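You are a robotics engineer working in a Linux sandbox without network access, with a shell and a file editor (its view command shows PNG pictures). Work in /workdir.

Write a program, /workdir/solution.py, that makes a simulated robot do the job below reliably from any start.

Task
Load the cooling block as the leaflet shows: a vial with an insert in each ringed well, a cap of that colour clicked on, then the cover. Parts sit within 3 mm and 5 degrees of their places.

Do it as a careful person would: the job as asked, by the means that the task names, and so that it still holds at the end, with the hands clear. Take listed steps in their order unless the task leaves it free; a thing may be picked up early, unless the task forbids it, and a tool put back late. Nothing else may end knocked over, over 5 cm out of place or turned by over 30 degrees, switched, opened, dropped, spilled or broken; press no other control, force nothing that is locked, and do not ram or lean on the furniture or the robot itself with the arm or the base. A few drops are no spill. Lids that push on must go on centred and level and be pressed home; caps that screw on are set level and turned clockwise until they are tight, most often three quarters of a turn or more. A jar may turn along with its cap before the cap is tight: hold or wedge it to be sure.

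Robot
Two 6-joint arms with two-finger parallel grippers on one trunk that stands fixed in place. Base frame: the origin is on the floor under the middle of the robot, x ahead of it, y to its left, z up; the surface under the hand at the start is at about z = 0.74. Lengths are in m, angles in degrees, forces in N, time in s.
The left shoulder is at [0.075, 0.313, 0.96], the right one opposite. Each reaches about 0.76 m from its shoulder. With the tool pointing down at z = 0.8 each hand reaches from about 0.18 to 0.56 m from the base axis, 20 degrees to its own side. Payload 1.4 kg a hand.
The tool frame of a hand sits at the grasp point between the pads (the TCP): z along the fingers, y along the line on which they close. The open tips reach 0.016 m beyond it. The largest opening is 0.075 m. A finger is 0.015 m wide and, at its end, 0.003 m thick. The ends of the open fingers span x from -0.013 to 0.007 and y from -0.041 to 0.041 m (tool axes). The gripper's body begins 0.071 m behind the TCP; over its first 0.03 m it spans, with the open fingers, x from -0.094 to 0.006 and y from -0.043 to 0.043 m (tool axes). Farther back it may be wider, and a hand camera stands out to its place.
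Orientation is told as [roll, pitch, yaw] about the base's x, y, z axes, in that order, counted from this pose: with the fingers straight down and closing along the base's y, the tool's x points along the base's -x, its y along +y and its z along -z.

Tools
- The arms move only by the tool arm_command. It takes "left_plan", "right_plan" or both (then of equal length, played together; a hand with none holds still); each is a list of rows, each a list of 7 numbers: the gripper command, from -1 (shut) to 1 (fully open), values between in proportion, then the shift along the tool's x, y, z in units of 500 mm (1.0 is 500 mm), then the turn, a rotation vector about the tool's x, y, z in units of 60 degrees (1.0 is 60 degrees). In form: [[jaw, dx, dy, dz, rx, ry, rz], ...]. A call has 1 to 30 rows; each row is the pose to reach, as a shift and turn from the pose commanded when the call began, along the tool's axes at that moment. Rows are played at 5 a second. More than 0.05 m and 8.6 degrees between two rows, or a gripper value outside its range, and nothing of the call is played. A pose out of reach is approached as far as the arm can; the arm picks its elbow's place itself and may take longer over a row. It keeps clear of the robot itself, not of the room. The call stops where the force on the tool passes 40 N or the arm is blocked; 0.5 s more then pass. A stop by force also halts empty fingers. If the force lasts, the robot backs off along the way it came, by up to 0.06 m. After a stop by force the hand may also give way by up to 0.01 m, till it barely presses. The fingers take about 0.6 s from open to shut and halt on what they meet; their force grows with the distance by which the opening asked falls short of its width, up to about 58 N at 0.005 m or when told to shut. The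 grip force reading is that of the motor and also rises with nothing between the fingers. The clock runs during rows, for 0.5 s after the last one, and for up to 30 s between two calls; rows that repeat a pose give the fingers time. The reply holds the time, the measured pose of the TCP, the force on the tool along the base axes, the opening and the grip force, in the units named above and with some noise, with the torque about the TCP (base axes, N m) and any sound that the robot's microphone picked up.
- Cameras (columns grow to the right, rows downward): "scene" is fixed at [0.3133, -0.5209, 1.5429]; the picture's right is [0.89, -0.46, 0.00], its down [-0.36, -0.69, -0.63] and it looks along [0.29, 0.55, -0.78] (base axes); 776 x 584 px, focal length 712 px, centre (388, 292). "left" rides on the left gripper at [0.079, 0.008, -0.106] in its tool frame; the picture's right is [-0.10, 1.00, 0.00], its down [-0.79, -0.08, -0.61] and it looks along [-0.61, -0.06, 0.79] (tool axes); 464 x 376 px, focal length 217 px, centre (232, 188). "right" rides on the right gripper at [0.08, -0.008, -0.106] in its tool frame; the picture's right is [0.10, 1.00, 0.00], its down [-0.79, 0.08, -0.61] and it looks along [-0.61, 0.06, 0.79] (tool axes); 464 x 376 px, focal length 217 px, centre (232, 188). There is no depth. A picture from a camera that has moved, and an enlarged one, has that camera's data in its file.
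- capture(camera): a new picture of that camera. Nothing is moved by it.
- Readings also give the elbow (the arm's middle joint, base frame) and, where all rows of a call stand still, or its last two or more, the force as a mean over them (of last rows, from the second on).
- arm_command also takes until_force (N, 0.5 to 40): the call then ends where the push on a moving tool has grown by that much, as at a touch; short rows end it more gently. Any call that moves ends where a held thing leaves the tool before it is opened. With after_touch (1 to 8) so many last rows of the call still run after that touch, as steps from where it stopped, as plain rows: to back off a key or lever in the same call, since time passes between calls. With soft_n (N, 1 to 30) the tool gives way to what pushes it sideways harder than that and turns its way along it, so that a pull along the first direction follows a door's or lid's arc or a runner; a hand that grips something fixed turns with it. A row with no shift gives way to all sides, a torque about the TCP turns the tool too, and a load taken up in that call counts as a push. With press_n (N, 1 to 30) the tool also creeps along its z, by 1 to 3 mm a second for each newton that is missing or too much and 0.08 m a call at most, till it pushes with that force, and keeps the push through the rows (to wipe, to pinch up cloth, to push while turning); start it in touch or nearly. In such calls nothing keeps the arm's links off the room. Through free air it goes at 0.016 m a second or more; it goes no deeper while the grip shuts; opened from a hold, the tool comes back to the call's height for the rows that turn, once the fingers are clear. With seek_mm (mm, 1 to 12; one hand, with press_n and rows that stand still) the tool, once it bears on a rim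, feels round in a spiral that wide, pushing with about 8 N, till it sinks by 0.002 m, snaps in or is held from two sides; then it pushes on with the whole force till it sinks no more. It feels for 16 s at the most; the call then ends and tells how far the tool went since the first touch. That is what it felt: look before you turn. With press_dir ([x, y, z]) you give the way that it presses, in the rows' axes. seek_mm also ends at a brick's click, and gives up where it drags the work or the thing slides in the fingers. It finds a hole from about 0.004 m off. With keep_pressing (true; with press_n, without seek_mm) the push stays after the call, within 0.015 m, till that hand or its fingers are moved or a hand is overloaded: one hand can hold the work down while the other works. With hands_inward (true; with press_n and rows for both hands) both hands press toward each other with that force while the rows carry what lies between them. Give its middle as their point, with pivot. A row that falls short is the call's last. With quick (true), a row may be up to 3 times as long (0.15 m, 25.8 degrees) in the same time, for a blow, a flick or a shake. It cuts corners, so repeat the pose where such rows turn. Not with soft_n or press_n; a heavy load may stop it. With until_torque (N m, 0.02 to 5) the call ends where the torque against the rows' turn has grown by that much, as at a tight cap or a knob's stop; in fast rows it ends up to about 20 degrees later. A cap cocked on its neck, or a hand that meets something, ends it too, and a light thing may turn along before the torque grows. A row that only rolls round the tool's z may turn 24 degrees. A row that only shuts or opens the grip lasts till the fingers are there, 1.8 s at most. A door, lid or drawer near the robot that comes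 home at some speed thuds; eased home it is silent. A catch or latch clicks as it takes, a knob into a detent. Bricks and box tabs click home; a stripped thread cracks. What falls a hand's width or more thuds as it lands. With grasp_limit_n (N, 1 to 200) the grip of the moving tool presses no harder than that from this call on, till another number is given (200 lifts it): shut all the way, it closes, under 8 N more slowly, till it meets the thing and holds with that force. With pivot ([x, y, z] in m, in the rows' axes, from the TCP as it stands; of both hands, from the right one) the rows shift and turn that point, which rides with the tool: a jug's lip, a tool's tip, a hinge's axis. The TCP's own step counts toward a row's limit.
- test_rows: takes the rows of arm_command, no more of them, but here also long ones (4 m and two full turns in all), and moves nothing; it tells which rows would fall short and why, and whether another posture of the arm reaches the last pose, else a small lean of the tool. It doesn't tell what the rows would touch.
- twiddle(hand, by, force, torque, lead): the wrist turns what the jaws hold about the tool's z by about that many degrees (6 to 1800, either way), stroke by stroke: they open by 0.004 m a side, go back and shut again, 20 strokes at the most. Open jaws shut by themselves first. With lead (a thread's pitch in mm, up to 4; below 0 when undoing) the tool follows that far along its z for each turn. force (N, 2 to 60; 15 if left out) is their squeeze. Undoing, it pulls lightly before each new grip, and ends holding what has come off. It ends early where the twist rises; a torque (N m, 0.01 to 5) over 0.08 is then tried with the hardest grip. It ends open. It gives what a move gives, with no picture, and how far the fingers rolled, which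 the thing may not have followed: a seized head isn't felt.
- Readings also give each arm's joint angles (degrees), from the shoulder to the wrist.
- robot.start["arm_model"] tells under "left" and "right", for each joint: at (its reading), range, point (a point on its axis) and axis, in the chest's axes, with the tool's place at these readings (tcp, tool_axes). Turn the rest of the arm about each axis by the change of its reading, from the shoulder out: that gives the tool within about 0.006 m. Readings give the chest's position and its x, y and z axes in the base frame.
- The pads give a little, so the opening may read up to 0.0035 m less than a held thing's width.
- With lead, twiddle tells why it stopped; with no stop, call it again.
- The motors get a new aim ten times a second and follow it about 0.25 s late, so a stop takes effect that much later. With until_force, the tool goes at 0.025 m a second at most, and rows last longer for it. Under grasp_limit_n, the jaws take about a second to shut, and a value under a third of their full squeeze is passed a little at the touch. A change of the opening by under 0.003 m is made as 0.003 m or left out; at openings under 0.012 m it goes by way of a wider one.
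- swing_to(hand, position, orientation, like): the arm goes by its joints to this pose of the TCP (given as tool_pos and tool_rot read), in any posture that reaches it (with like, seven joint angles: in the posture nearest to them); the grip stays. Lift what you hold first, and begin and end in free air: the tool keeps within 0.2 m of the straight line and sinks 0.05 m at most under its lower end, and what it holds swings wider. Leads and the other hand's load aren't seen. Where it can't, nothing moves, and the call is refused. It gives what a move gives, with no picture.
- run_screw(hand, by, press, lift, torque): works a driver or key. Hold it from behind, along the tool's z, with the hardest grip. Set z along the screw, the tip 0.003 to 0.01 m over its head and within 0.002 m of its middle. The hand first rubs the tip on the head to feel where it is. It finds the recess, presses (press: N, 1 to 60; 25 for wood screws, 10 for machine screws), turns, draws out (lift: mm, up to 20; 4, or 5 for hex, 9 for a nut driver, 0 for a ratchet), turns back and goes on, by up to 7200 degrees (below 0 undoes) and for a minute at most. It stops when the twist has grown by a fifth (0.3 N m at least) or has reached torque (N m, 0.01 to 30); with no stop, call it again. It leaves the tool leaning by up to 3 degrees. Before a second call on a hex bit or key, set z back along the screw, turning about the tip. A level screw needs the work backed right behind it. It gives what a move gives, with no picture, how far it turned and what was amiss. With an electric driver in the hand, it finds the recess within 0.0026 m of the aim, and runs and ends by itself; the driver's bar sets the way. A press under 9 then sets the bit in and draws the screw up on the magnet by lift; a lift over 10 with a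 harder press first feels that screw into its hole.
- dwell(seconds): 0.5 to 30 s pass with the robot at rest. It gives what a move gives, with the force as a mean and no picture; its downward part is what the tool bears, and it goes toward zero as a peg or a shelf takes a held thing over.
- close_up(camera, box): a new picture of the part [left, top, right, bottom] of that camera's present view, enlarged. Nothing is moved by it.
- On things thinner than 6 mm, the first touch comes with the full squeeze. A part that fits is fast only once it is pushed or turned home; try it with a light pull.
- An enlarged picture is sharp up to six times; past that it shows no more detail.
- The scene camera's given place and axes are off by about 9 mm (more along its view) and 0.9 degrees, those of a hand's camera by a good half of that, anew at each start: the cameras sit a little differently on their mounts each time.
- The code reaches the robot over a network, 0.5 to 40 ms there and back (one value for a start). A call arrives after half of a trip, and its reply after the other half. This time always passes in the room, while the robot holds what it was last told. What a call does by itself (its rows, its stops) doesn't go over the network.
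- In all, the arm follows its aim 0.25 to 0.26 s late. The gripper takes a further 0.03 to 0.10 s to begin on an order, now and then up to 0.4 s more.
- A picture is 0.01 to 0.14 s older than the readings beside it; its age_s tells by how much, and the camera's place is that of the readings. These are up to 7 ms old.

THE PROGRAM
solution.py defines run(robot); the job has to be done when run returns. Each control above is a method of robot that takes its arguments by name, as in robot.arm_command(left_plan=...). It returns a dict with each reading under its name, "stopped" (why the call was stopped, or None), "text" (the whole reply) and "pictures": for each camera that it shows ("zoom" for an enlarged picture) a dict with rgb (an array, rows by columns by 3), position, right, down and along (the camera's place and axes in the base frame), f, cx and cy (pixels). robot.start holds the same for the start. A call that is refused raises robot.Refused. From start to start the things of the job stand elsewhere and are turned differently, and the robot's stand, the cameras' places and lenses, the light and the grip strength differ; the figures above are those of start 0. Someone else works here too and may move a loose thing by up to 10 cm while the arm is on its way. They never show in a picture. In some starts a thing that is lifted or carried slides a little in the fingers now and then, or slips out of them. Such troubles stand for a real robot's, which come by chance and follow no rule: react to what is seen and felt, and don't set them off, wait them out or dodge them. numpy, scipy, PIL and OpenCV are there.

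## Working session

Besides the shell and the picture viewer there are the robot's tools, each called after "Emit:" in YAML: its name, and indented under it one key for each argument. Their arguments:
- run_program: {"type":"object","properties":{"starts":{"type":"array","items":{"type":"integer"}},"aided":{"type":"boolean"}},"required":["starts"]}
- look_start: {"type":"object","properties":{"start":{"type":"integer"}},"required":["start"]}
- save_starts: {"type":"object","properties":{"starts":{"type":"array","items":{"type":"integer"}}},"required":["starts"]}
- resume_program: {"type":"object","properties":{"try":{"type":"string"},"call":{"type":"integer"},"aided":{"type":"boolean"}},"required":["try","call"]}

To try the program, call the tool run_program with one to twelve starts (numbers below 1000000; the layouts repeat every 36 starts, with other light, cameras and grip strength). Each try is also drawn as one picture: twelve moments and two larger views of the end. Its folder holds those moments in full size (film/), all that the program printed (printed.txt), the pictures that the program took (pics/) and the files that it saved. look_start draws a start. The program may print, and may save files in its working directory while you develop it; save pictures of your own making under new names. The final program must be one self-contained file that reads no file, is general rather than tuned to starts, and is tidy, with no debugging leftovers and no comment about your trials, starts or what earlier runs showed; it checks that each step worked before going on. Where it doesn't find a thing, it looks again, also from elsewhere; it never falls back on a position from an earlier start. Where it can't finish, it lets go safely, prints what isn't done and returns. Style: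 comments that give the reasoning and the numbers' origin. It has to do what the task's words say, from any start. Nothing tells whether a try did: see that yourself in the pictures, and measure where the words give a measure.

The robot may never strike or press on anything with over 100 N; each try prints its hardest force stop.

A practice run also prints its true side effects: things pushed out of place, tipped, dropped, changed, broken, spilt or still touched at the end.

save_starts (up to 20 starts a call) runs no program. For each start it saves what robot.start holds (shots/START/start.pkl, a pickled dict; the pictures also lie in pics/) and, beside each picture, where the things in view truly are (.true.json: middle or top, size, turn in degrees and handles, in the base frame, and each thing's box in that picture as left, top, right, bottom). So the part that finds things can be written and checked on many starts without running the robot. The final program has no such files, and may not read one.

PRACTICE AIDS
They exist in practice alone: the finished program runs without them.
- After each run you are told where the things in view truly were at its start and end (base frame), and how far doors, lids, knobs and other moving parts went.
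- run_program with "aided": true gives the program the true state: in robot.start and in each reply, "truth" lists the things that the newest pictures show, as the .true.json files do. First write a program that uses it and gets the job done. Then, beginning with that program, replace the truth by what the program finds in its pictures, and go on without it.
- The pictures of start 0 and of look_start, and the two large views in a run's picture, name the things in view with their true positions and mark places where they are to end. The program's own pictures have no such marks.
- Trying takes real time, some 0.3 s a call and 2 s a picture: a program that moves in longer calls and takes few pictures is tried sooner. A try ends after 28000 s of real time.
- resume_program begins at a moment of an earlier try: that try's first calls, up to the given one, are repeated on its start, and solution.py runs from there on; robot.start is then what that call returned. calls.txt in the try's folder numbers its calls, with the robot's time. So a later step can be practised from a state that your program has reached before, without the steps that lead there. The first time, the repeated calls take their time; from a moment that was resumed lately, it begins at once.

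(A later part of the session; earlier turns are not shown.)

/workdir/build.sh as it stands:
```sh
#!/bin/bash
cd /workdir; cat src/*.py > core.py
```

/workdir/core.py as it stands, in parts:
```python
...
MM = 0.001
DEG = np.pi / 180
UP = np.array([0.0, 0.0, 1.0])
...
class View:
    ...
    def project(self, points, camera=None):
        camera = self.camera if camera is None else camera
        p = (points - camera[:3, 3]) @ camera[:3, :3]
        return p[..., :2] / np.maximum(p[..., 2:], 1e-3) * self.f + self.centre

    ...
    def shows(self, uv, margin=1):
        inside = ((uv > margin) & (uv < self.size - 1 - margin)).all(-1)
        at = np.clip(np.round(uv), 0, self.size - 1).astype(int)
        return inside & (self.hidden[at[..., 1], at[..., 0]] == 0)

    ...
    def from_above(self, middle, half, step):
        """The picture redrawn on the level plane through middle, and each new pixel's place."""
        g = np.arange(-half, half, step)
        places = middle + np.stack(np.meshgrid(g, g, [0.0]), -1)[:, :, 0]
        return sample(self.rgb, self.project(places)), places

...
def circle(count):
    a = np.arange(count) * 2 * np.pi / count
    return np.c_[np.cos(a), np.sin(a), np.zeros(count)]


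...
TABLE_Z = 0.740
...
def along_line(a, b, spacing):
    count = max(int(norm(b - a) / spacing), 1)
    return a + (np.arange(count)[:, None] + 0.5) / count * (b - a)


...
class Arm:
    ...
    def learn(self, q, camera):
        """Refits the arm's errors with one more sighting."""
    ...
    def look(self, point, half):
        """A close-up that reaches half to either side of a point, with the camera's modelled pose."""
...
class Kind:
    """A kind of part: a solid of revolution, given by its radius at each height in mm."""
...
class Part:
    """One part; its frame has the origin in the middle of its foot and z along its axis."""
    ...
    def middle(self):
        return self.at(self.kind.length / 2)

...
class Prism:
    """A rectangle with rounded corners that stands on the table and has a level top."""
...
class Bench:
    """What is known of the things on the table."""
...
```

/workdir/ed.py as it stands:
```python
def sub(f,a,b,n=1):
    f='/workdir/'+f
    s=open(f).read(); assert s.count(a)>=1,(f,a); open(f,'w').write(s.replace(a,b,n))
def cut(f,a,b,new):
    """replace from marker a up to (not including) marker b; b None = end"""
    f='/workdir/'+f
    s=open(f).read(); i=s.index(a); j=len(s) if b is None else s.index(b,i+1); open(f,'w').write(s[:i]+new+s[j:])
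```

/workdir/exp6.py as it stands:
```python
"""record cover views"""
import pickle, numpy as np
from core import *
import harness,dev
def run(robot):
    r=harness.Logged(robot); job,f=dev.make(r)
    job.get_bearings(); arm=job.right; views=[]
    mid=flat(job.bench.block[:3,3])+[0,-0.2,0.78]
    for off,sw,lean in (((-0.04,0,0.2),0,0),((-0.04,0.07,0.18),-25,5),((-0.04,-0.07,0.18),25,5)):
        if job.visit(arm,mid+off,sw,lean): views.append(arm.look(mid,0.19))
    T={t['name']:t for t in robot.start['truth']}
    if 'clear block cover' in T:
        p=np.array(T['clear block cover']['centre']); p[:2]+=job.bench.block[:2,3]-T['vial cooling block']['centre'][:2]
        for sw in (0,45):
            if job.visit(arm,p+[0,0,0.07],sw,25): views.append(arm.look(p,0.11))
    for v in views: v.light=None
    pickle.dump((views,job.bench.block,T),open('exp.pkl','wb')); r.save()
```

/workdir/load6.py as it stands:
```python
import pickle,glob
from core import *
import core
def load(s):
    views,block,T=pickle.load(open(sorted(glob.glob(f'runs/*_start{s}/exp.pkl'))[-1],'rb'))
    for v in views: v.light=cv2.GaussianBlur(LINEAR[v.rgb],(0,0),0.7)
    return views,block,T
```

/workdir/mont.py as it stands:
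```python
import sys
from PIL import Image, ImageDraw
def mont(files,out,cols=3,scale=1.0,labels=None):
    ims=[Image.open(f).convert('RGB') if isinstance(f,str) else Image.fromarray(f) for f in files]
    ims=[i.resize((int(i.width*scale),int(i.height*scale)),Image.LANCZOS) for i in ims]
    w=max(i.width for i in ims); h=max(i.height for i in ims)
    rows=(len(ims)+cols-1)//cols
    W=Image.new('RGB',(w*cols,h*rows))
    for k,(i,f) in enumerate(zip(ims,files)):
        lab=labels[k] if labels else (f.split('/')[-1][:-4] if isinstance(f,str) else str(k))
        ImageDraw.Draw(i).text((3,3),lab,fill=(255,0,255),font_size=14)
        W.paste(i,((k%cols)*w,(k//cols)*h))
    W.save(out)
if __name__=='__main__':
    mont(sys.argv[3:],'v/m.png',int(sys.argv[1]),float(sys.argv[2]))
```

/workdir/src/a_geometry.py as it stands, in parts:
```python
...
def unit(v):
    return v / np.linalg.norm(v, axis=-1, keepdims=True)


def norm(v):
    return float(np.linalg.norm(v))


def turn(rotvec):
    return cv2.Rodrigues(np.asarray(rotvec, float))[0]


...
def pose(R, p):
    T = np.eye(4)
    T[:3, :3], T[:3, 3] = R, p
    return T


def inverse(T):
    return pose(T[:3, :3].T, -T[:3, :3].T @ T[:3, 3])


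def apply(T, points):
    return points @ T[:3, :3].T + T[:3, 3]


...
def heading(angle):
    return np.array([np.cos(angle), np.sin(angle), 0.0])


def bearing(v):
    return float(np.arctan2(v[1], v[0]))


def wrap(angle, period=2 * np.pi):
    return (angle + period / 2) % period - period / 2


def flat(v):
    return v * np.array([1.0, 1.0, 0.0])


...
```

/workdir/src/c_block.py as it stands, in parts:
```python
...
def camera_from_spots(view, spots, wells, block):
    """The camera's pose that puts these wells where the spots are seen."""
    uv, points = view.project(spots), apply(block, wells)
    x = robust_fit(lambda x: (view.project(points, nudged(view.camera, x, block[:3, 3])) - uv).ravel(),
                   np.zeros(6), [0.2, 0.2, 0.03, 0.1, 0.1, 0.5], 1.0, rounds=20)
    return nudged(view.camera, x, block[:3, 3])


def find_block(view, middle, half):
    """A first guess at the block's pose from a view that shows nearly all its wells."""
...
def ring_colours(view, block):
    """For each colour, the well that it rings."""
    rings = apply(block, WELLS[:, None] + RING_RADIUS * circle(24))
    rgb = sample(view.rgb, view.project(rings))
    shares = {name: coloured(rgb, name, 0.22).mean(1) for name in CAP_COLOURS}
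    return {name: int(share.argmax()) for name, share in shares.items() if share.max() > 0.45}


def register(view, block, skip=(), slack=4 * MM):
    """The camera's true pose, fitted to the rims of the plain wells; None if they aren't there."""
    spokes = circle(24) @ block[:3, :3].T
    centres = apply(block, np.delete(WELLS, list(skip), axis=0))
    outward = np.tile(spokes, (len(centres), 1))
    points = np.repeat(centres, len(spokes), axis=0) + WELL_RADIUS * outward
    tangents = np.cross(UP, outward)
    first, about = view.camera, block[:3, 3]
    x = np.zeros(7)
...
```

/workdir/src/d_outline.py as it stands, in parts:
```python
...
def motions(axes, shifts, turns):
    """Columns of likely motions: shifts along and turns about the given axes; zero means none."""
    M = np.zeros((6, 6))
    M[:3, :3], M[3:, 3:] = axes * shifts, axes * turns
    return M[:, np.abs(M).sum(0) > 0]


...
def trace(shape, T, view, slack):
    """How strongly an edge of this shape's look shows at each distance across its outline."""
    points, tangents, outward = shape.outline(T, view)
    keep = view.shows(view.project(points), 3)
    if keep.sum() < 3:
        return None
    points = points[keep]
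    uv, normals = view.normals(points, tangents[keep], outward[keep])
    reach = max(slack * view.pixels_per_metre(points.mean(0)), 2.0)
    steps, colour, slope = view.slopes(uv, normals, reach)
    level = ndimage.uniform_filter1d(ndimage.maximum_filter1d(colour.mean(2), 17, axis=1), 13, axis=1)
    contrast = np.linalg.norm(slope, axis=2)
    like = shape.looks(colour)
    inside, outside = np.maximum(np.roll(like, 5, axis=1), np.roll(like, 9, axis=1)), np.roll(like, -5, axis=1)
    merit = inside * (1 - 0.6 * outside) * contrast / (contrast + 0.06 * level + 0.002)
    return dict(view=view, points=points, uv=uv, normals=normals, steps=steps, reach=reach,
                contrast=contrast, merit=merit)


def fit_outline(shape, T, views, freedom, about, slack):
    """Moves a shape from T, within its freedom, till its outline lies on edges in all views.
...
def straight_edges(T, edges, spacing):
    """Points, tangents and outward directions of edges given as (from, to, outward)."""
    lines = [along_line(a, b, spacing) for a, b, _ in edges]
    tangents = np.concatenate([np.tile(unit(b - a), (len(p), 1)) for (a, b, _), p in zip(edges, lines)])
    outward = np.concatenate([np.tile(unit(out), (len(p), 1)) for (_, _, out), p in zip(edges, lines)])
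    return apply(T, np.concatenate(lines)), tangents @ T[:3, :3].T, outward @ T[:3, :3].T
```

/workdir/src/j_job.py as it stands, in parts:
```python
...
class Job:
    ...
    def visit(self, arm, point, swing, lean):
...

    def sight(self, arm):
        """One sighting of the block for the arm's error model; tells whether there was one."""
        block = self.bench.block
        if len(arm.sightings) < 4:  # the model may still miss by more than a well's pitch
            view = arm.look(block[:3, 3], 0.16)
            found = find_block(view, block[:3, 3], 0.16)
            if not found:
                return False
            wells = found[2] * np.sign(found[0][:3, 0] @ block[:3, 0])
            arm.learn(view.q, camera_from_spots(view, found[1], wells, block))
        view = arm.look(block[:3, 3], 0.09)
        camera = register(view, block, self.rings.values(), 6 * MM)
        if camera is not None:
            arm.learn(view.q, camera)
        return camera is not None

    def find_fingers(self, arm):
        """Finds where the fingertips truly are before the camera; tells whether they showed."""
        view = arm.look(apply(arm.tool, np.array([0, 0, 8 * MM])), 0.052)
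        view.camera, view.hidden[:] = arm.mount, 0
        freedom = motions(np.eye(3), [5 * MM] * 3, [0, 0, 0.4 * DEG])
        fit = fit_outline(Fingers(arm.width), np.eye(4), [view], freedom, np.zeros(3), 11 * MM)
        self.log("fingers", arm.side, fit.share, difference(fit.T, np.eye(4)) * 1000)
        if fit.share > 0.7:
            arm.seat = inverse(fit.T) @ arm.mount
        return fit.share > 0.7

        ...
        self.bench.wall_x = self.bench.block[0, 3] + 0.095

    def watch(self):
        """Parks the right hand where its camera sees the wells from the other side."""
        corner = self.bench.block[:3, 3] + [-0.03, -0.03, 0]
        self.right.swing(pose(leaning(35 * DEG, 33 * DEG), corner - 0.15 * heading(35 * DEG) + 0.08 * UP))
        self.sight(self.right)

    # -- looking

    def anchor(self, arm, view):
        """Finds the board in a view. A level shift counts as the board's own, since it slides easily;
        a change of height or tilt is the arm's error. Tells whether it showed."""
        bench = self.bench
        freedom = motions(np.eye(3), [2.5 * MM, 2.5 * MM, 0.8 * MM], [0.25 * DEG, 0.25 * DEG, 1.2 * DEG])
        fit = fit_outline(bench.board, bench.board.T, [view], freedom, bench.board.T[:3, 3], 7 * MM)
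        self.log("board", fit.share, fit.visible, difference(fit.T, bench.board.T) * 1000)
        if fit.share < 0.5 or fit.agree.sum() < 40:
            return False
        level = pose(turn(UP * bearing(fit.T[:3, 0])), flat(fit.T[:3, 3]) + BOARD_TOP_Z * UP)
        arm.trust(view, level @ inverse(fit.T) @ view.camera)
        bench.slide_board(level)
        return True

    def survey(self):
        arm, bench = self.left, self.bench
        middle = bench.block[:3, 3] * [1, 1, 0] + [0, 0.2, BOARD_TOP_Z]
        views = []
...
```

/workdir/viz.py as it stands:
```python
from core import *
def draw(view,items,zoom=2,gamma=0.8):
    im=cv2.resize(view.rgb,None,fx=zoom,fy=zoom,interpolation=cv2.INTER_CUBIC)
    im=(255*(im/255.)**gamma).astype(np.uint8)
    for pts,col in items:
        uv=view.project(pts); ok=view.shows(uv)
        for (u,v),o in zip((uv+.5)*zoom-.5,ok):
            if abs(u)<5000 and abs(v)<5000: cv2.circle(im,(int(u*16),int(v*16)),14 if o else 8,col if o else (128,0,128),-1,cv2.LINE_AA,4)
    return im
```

View /workdir/v/m.png

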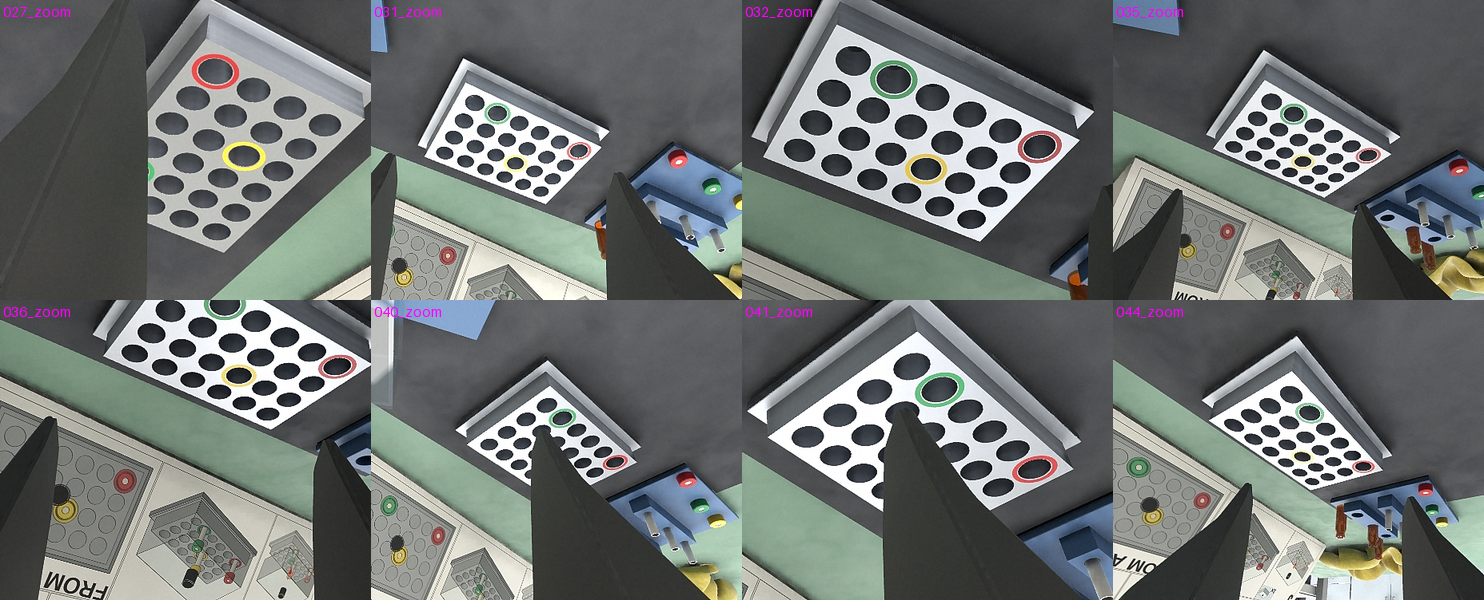

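```bash
cd /workdir && cat > t12.py <<'E'
from load6 import *
import viz
from mont import mont
def truthpose(block,T):
    c=T['clear block cover']; b=T['vial cooling block']
    dy=wrap(bearing(block[:3,0])-b['yaw']*DEG,np.pi)
    p=flat(block[:3,3])+turn(UP*dy)@flat(np.array(c['centre'])-b['centre'])+UP*(c['centre'][2]-0.0355)
    return pose(turn(UP*(c['yaw']*DEG+dy)),p)
def box(a,b,z0,z1):
    C=np.array([[a,-b,0],[a,b,0],[-a,b,0],[-a,-b,0]])*MM; P=[]
    for p,q in zip(C,np.roll(C,-1,0)):
        P+=[along_line(p+z*MM*UP,q+z*MM*UP,4*MM) for z in (z0,z1)]+[along_line(p+z0*MM*UP,p+z1*MM*UP,4*MM)]
    return np.concatenate(P)
if __name__=='__main__':
    views,block,T=load(66); C=truthpose(block,T); C[2,3]=0.748; ims=[]
    for v in views[3:5]:
        g=v.rgb.astype(np.float32); b=cv2.GaussianBlur(g,(0,0),12); v.rgb=np.clip(128+3.5*(cv2.GaussianBlur(g,(0,0),0.8)-b),0,255).astype(np.uint8)
        knob=np.r_[circle(20)*8*MM+0.071*UP,circle(20)*8*MM+0.057*UP]
        ims.append(viz.draw(v,[(apply(C,box(68,47,0,57)),(255,0,0)),(apply(C,knob),(255,255,0))],2,1))
    mont(ims,'v/m.png',2,0.85)
E
python t12.py
```

```text
(no output)
```

View /workdir/v/m.png

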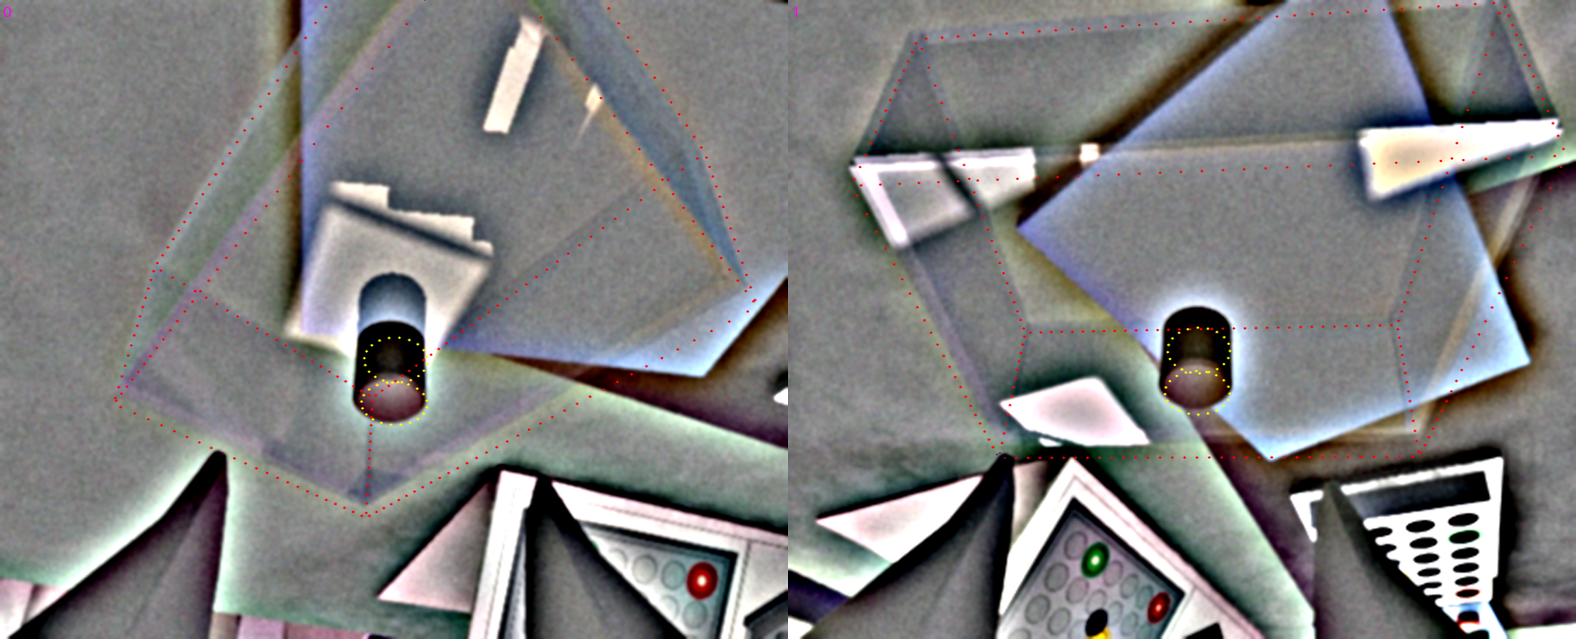

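```bash
cd /workdir && python - <<'E'
from ed import *
cut('src/j_job.py','    def sight(self, arm):','    def find_fingers','''    def sight(self, arm):
        """One sighting of the block for the arm's error model; tells whether there was one."""
        block = self.bench.block
        for half in (0.09, 0.13) if arm.sightings else (0.13, 0.1, 0.17):
            view = arm.look(block[:3, 3], half)
            found = find_block(view, block[:3, 3], 0.16)
            if found:  # the model may still miss by more than a well's pitch
                view.camera = camera_from_spots(view, found[1], found[2] * np.sign(found[0][:3, 0] @ block[:3, 0]), block)
            view.camera = register(view, block, self.rings.values(), 6 * MM)
            if view.camera is not None and rings_agree(view, block, self.rings):
                arm.learn(view.q, view.camera)
                return True
        return False

''')
sub('src/j_job.py','''    # -- looking
''','''    # -- looking

    def views_of(self, arm, middle, half):
        """Pictures of a place from three sides."""
        ahead = heading(bearing(middle - arm.shoulder))
        views = []
        for side in (-1, 0, 1):
            point = middle + 0.16 * UP - 0.03 * ahead + side * 0.06 * np.cross(UP, ahead)
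            if self.visit(arm, point, -25 * side, 3) or self.visit(arm, point - 0.06 * ahead, -20 * side, 10):
                views.append(arm.look(middle, half))
        return views
''')
sub('src/c_block.py','''def register(''','''def rings_agree(view, block, rings):
    """Whether a ring shows where it should: the rims alone would fit as well one well off."""
    return bool(ring_colours(view, block).items() & rings.items())


def register(''')
sub('exp6.py','''    for off,sw,lean in (((-0.04,0,0.2),0,0),((-0.04,0.07,0.18),-25,5),((-0.04,-0.07,0.18),25,5)):
        if job.visit(arm,mid+off,sw,lean): views.append(arm.look(mid,0.19))
''','''    views=job.views_of(arm,mid,0.19); print(len(views),len(job.left.sightings),len(arm.sightings))
''')
E
./build.sh
```

```text
(no output)
```

Emit:
run_program:
  starts: [39,101,50,64,55]
  aided: true

```text
start 39: the program ran to its end; ended at 35 s after 50 calls; force stops 0; side effects: none; picture: runs/020_start39/film.png
truly, at the start (base frame, m): amber vial middle [0.546, 0.15, 0.77], turned 127.0 degrees; vial insert middle [0.482, 0.135, 0.768], turned -90.0 degrees; amber vial middle [0.526, 0.09, 0.77], turned -90.0 degrees; vial insert middle [0.482, 0.09, 0.768], turned -90.0 degrees; amber vial middle [0.547, 0.038, 0.77], turned -101.0 degrees; vial insert middle [0.482, 0.045, 0.768], turned -90.0 degrees; clear block cover middle [0.518, -0.344, 0.781], turned 125.0 degrees; red snap cap middle [0.432, 0.033, 0.752], turned 123.0 degrees; yellow snap cap middle [0.442, 0.135, 0.752], turned -90.0 degrees; green snap cap middle [0.442, 0.09, 0.752], turned -90.0 degrees; vial cooling block middle [0.49, -0.11, 0.753], turned -90.0 degrees; vial board middle [0.49, 0.09, 0.752], turned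 -90.0 degrees; cover board middle [0.442, -0.326, 0.744], turned -67.0 degrees; yellow duster middle [0.608, 0.296, 0.757], its own corners [[0.501, 0.366, 0.741], [0.505, 0.263, 0.741], [0.697, 0.287, 0.741], [0.648, 0.405, 0.741]], 33% lying open; vial set leaflet middle [0.744, -0.033, 0.873], turned -98.0 degrees
truly, at the end (base frame, m): amber vial middle [0.546, 0.15, 0.77], turned 127.0 degrees; vial insert middle [0.482, 0.135, 0.768], turned -90.0 degrees; amber vial middle [0.526, 0.09, 0.77], turned -90.0 degrees; vial insert middle [0.482, 0.09, 0.768], turned -90.0 degrees; amber vial middle [0.547, 0.038, 0.77], turned -101.0 degrees; vial insert middle [0.482, 0.045, 0.768], turned -90.0 degrees; clear block cover middle [0.518, -0.344, 0.781], turned 125.0 degrees; red snap cap middle [0.432, 0.033, 0.752], turned 123.0 degrees; yellow snap cap middle [0.442, 0.135, 0.752], turned -90.0 degrees; green snap cap middle [0.442, 0.09, 0.752], turned -90.0 degrees; cover board middle [0.442, -0.326, 0.744], turned -67.0 degrees; vial board middle [0.49, 0.09, 0.752], turned -90.0 degrees; vial cooling block middle [0.49, -0.11, 0.753], turned -90.0 degrees; yellow duster middle [0.608, 0.296, 0.757], its own corners [[0.501, 0.366, 0.741], [0.505, 0.263, 0.741], [0.697, 0.287, 0.741], [0.648, 0.405, 0.741]], 33% lying open; vial set leaflet middle [0.744, -0.033, 0.873], turned -98.0 degrees
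3 6 4

start 101: the program ran to its end; ended at 34 s after 50 calls; force stops 0; side effects: none; picture: runs/020_start101/film.png
truly, at the start (base frame, m): amber vial middle [0.569, 0.318, 0.77], turned -91.0 degrees; vial insert middle [0.525, 0.319, 0.768], turned -91.0 degrees; amber vial middle [0.568, 0.273, 0.77], turned -91.0 degrees; vial insert middle [0.524, 0.274, 0.768], turned -91.0 degrees; amber vial middle [0.568, 0.228, 0.77], turned -91.0 degrees; vial insert middle [0.524, 0.229, 0.768], turned -91.0 degrees; clear block cover middle [0.546, -0.075, 0.78], turned 13.0 degrees; red snap cap middle [0.484, 0.229, 0.752], turned -91.0 degrees; yellow snap cap middle [0.485, 0.319, 0.752], turned -91.0 degrees; green snap cap middle [0.482, 0.287, 0.752], turned 108.0 degrees; vial cooling block middle [0.54, 0.09, 0.753], turned -90.0 degrees; cover board middle [0.547, -0.129, 0.744], turned -85.0 degrees; vial board middle [0.532, 0.274, 0.752], turned -91.0 degrees
truly, at the end (base frame, m): amber vial middle [0.569, 0.318, 0.77], turned -91.0 degrees; vial insert middle [0.525, 0.319, 0.768], turned -91.0 degrees; amber vial middle [0.568, 0.273, 0.77], turned -91.0 degrees; vial insert middle [0.524, 0.274, 0.768], turned -91.0 degrees; amber vial middle [0.568, 0.228, 0.77], turned -91.0 degrees; vial insert middle [0.524, 0.229, 0.768], turned -91.0 degrees; clear block cover middle [0.546, -0.075, 0.78], turned 13.0 degrees; red snap cap middle [0.484, 0.229, 0.752], turned -91.0 degrees; yellow snap cap middle [0.485, 0.319, 0.752], turned -91.0 degrees; green snap cap middle [0.482, 0.287, 0.752], turned 108.0 degrees; cover board middle [0.547, -0.129, 0.744], turned -85.0 degrees; vial board middle [0.532, 0.274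, 0.752], turned -91.0 degrees; vial cooling block middle [0.54, 0.09, 0.753], turned -90.0 degrees; vial set leaflet middle [0.79, 0.049, 0.873], turned -104.0 degrees; yellow duster middle [0.658, 0.496, 0.757], its own corners [[0.551, 0.566, 0.741], [0.555, 0.463, 0.741], [0.747, 0.487, 0.741], [0.698, 0.605, 0.741]], 33% lying open
3 6 4

start 50: the program ran to its end; ended at 36 s after 50 calls; force stops 0; side effects: none; picture: runs/020_start50/film.png
truly, at the start (base frame, m): amber vial middle [0.541, 0.195, 0.77], turned -96.0 degrees; vial insert middle [0.497, 0.199, 0.768], turned -96.0 degrees; amber vial middle [0.536, 0.15, 0.77], turned -96.0 degrees; vial insert middle [0.492, 0.154, 0.768], turned -96.0 degrees; amber vial middle [0.532, 0.105, 0.77], turned -96.0 degrees; vial insert middle [0.488, 0.11, 0.768], turned -96.0 degrees; clear block cover middle [0.456, -0.318, 0.783], turned 34.0 degrees; red snap cap middle [0.456, 0.095, 0.752], turned -49.0 degrees; yellow snap cap middle [0.457, 0.203, 0.752], turned -96.0 degrees; green snap cap middle [0.465, 0.159, 0.752], turned 50.0 degrees; vial cooling block middle [0.49, -0.06, 0.753], turned -90.0 degrees; cover board middle [0.49, -0.267, 0.744], turned -95.0 degrees; vial board middle [0.5, 0.154, 0.752], turned -96.0 degrees
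truly, at the end (base frame, m): amber vial middle [0.541, 0.195, 0.77], turned -96.0 degrees; vial insert middle [0.497, 0.199, 0.768], turned -96.0 degrees; amber vial middle [0.536, 0.15, 0.77], turned -96.0 degrees; vial insert middle [0.492, 0.154, 0.768], turned -96.0 degrees; amber vial middle [0.532, 0.105, 0.77], turned -96.0 degrees; vial insert middle [0.488, 0.11, 0.768], turned -96.0 degrees; clear block cover middle [0.456, -0.318, 0.783], turned 34.0 degrees; red snap cap middle [0.456, 0.095, 0.752], turned -49.0 degrees; yellow snap cap middle [0.457, 0.203, 0.752], turned -96.0 degrees; green snap cap middle [0.465, 0.159, 0.752], turned 50.0 degrees; cover board middle [0.49, -0.267, 0.744], turned -95.0 degrees; vial board middle [0.5, 0.154, 0.752], turned -96.0 degrees; vial cooling block middle [0.49, -0.06, 0.753], turned -90.0 degrees; yellow duster middle [0.608, 0.346, 0.757], its own corners [[0.501, 0.416, 0.741], [0.505, 0.313, 0.741], [0.697, 0.337, 0.741], [0.648, 0.455, 0.741]], 33% lying open; vial set leaflet middle [0.752, -0.121, 0.873], turned -88.0 degrees
3 6 4

start 64: the program ran to its end; ended at 36 s after 52 calls; force stops 0; side effects: none; picture: runs/020_start64/film.png
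truly, at the start (base frame, m): amber vial middle [0.58, 0.28, 0.77], turned -92.0 degrees; vial insert middle [0.536, 0.281, 0.768], turned -92.0 degrees; amber vial middle [0.578, 0.235, 0.77], turned -92.0 degrees; vial insert middle [0.534, 0.237, 0.768], turned -92.0 degrees; amber vial middle [0.576, 0.19, 0.77], turned -92.0 degrees; vial insert middle [0.532, 0.192, 0.768], turned -92.0 degrees; clear block cover middle [0.565, -0.213, 0.783], turned -48.0 degrees; red snap cap middle [0.503, 0.195, 0.752], turned 69.0 degrees; yellow snap cap middle [0.496, 0.283, 0.752], turned -92.0 degrees; green snap cap middle [0.494, 0.238, 0.752], turned -92.0 degrees; vial cooling block middle [0.54, 0.04, 0.753], turned -90.0 degrees; cover board middle [0.544, -0.16, 0.744], turned -98.0 degrees
truly, at the end (base frame, m): vial insert middle [0.536, 0.281, 0.768], turned -92.0 degrees; amber vial middle [0.578, 0.235, 0.77], turned -92.0 degrees; amber vial middle [0.576, 0.19, 0.77], turned -92.0 degrees; vial insert middle [0.532, 0.192, 0.768], turned -92.0 degrees; clear block cover middle [0.565, -0.213, 0.783], turned -48.0 degrees; red snap cap middle [0.503, 0.195, 0.752], turned 69.0 degrees; yellow snap cap middle [0.496, 0.283, 0.752], turned -92.0 degrees; green snap cap middle [0.494, 0.238, 0.752], turned -92.0 degrees; cover board middle [0.544, -0.16, 0.744], turned -98.0 degrees; vial board middle [0.542, 0.236, 0.752], turned -92.0 degrees; vial cooling block middle [0.54, 0.04, 0.753], turned -90.0 degrees; vial set leaflet middle [0.786, -0.043, 0.873], turned -86.0 degrees; yellow duster middle [0.658, 0.446, 0.757], its own corners [[0.551, 0.516, 0.741], [0.554, 0.414, 0.741], [0.747, 0.437, 0.741], [0.698, 0.555, 0.741]], 33% lying open
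3 4 4

start 55: the program ran to its end; ended at 37 s after 57 calls; force stops 0; side effects: none; picture: runs/020_start55/film.png
truly, at the start (base frame, m): amber vial middle [0.576, 0.185, 0.77], turned -90.0 degrees; vial insert middle [0.532, 0.185, 0.768], turned -90.0 degrees; amber vial middle [0.576, 0.14, 0.77], turned -90.0 degrees; vial insert middle [0.532, 0.14, 0.768], turned -90.0 degrees; amber vial middle [0.563, 0.049, 0.747], turned -8.0 degrees; vial insert middle [0.532, 0.095, 0.768], turned -90.0 degrees; clear block cover middle [0.535, -0.324, 0.781], turned -87.0 degrees; red snap cap middle [0.492, 0.095, 0.752], turned -90.0 degrees; yellow snap cap middle [0.502, 0.189, 0.752], turned 127.0 degrees; green snap cap middle [0.502, 0.155, 0.752], turned -173.0 degrees; vial cooling block middle [0.54, -0.06, 0.753], turned -90.0 degrees; cover board middle [0.482, -0.28, 0.744], turned -86.0 degrees; vial board middle [0.54, 0.14, 0.752], turned -90.0 degrees
truly, at the end (base frame, m): amber vial middle [0.576, 0.185, 0.77], turned -90.0 degrees; vial insert middle [0.532, 0.185, 0.768], turned -90.0 degrees; amber vial middle [0.576, 0.14, 0.77], turned -90.0 degrees; vial insert middle [0.532, 0.14, 0.768], turned -90.0 degrees; amber vial middle [0.563, 0.049, 0.747], turned -8.0 degrees; vial insert middle [0.532, 0.095, 0.768], turned -90.0 degrees; clear block cover middle [0.535, -0.324, 0.781], turned -87.0 degrees; red snap cap middle [0.492, 0.095, 0.752], turned -90.0 degrees; yellow snap cap middle [0.502, 0.189, 0.752], turned 127.0 degrees; green snap cap middle [0.502, 0.155, 0.752], turned -173.0 degrees; cover board middle [0.482, -0.28, 0.744], turned -86.0 degrees; vial board middle [0.54, 0.14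, 0.752], turned -90.0 degrees; vial cooling block middle [0.54, -0.06, 0.753], turned -90.0 degrees; vial set leaflet middle [0.777, -0.126, 0.873], turned -98.0 degrees; yellow duster middle [0.658, 0.346, 0.757], its own corners [[0.551, 0.416, 0.741], [0.554, 0.314, 0.741], [0.747, 0.337, 0.741], [0.698, 0.455, 0.741]], 33% lying open
3 7 4
```

```bash
cd /workdir && python - <<'E'
from ed import *
sub('src/d_outline.py','''    contrast = np.linalg.norm(slope, axis=2)
    like = shape.looks(colour)
    inside, outside = np.maximum(np.roll(like, 5, axis=1), np.roll(like, 9, axis=1)), np.roll(like, -5, axis=1)
    merit = inside * (1 - 0.6 * outside) * contrast / (contrast + 0.06 * level + 0.002)
''','''    if shape.looks is None:  # a clear thing has no colour, and its faint edges show only over some length
        contrast = np.linalg.norm(ndimage.uniform_filter1d(slope, 3, axis=0), axis=2)
        merit = contrast / (contrast + 0.02 * level + 0.001)
        merit = np.maximum(merit - 0.7 * ndimage.uniform_filter1d(merit, 25, axis=1), 0)
    else:
        contrast, like = np.linalg.norm(slope, axis=2), shape.looks(colour)
        inside, outside = np.maximum(np.roll(like, 5, axis=1), np.roll(like, 9, axis=1)), np.roll(like, -5, axis=1)
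        merit = inside * (1 - 0.6 * outside) * contrast / (contrast + 0.06 * level + 0.002)
''')
E
cat > src/h_cover.py <<'E'

# ---------------------------------------------------------------- the cover

KNOB = Kind("knob", None, [(0, 8), (18, 8)])


class Cover:
    """The clear cover; its frame has the origin in the middle of its open side and x along its length."""

    HALF, HEIGHT = np.array([68, 47]) * MM, 53 * MM
    looks = None

    def __init__(self, T, bench):
        self.T, self.bench = T, bench
        self.corners = np.c_[self.HALF * [[1, -1], [1, 1], [-1, 1], [-1, -1]], np.zeros(4)]

    def knob(self, T=None):
        knob = Part(KNOB, (self.T if T is None else T) @ pose(np.eye(3), self.HEIGHT * UP), self.bench)
        knob.looks = None
        return knob

    def outline(self, T, view):
        top, edges = self.HEIGHT * UP, []
        eye = apply(inverse(T), view.eye)
        for start, end in zip(self.corners, np.roll(self.corners, -1, axis=0)):
            out = unit(np.cross(end - start, UP))
            edges += [(start + top, end + top, out + UP), (start, start + top, start)]
            if (eye - start) @ out > 0:
                edges.append((start, end, out - UP))
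        knob = self.knob(T)
        return tuple(np.r_[a, b[::2]] for a, b in zip(straight_edges(T, edges, 2.5 * MM), knob.outline(knob.T, view)))

    def prism(self):
        return Prism(self.T[:3, 3], bearing(self.T[:3, 0]), self.HALF + 3 * MM, apply(self.T, self.corners + self.HEIGHT * UP)[:, 2].max())

    def fit(self, views, shift, tilt, yaw):
        """Fits it to these views; it is turned about its knob, whose place is known best."""
        freedom = motions(np.eye(3), [shift] * 3, [tilt, tilt, yaw])
        return fit_outline(self, self.T, views, freedom, self.knob().middle, 2 * shift + 0.1 * max(tilt, yaw))


def find_cover(views, middle, half, bench):
    """The cover near middle; or None. Its knob is what all views show as black at the same height."""
    step, dark = 1.0 * MM, []
    for view in views:
        image, places = view.from_above(np.r_[middle[:2], TABLE_Z + 69 * MM], half, step)
        grey = cv2.GaussianBlur(image.max(2), (0, 0), 2)
        around = cv2.morphologyEx(grey, cv2.MORPH_CLOSE, cv2.getStructuringElement(cv2.MORPH_ELLIPSE, (27, 27)))
        spot = cv2.GaussianBlur(1 - (grey + 10.0) / (around + 10.0), (0, 0), 3)
        dark.append(np.where(view.shows(view.project(places)), spot, np.nan))
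    seen = (~np.isnan(dark)).sum(0)
    dark = np.where(seen >= min(len(views), 2), np.fmin.reduce(dark), 0)
    peaks = np.argwhere((dark == ndimage.maximum_filter(dark, 25)) & (dark > 0.1))
    for v, u in sorted(peaks, key=lambda at: -dark[tuple(at)])[:4]:
        knob = Cover(pose(np.eye(3), places[v, u] - 62 * MM * UP), bench).knob()
        fit = fit_outline(knob, knob.T, views, motions(np.eye(3), [3 * MM] * 3, [2 * DEG, 2 * DEG, 0]), knob.middle, 7 * MM)
        if fit.share < 0.6:
            continue
        foot = fit.T[:3, 3] - Cover.HEIGHT * UP
        best = max((Cover(pose(turn(UP * yaw * DEG), foot), bench).fit(views, 0.7 * MM, 2.5 * DEG, 4 * DEG)
                    for yaw in range(0, 180, 12)), key=lambda fit: fit.evidence)
        best = Cover(best.T, bench).fit(views, 0.7 * MM, 1 * DEG, 1 * DEG)
        if best.share > 0.45:
            cover = Cover(best.T, bench)
            cover.score = (dark[v, u], fit.share, best.share)
            return cover
    return None
E
./build.sh; cat > t13.py <<'E'
from t12 import *
import time,sys
np.set_printoptions(precision=2,suppress=True,linewidth=200)
ims=[];labs=[]
for s in (39,101,50,64,55,60,66):
    views,block,T=load(s); b=Bench(); b.block=block; t=time.time()
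    c=find_cover(views[:3],flat(block[:3,3])+[0,-.2,0],0.17,b)
    if c is None: print(s,None); continue
    tr=truthpose(block,T)
    def rep(C): return np.r_[(apply(C,0.0355*UP)-apply(tr,0.0355*UP))*1000,wrap(bearing(C[:3,0])-bearing(tr[:3,0]),np.pi)/DEG,np.arccos(C[2,2])/DEG]
    print(s,np.array(c.score),rep(c.T),'tilt',T['clear block cover']['tilt'],round(time.time()-t,1))
    for v in views[3:]:
        f=c.fit([v],1.5*MM,1*DEG,1*DEG); print('     ',f.share,rep(f.T))
    ims.append(viz.draw(views[-1],[(c.outline(f.T,views[-1])[0],(255,0,0))],1.5,1)); labs.append(str(s))
mont(ims,'v/m.png',4,0.57,labs)
E
python t13.py
```

```text
39 [0.58 0.77 0.8 ] [ 2.11 -1.14 -0.67  0.63  4.66] tilt 5 2.1
      0.8432601880877743 [5.24 1.08 0.43 0.45 4.49]
      0.7312925170068028 [ 0.44 -1.17  0.14  0.22  4.81]
101 None
50 [0.52 0.65 0.64] [ 2.03 -1.39 -1.   -0.41  5.43] tilt 6 1.9
      0.8303571428571429 [ 0.02 -1.9  -0.89 -0.14  5.34]
      0.6642066420664207 [ 0.22 -0.96 -1.73 -0.68  4.99]
64 [0.61 0.86 0.69] [-13.78 -31.26   0.15  -8.38   6.29] tilt 6 2.0
      0.7668393782383419 [-15.71 -32.79  -0.03  -8.32   6.2 ]
      0.6510067114093959 [-14.88 -28.14   0.27  -8.2    6.27]
55 [0.55 0.62 0.6 ] [161.81  85.51   0.13  77.03  13.02] tilt 5 2.0
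      0.613013698630137 [164.62  84.41  -0.78  78.01  15.88]
      0.5186335403726708 [163.5   87.59  -0.7   76.86  11.11]
60 [0.61 0.6  0.7 ] [-0.81 -0.44 -1.39  0.1   5.97] tilt 5 2.2
      0.7126436781609196 [ 0.07  0.23 -1.01 -0.33  6.12]
      0.6993006993006993 [-0.04 -1.92 -2.59 -0.11  5.41]
66 [0.54 0.62 0.6 ] [-79.28 214.5    4.92  20.78   5.05] tilt 0 1.5
      0.0 [-79.28 214.5    4.92  20.78   5.05]
      0.7272727272727273 [-80.96 212.     5.67  20.95   4.87]
```

```bash
cd /workdir && python - <<'E'
from t12 import *
ims=[];labs=[]
for s in (101,64,55):
    views,block,T=load(s); tr=truthpose(block,T); print(s,block[:3,3],bearing(block[:3,0])/DEG)
    for v in views[:3]:
        ims.append(viz.draw(v,[(apply(tr,box(68,47,0,53)),(255,0,0)),(apply(block,WELLS),(255,0,255))],1.1,1)); labs.append(str(s))
mont(ims,'v/m.png',3,1,labs)
E
```

```text
101 [0.54002189 0.09122398 0.766     ] -90.72846819934378
64 [0.54855188 0.04251884 0.766     ] -80.94744478097371
55 [ 0.547455   -0.04673286  0.766     ] -87.77560861014958
```

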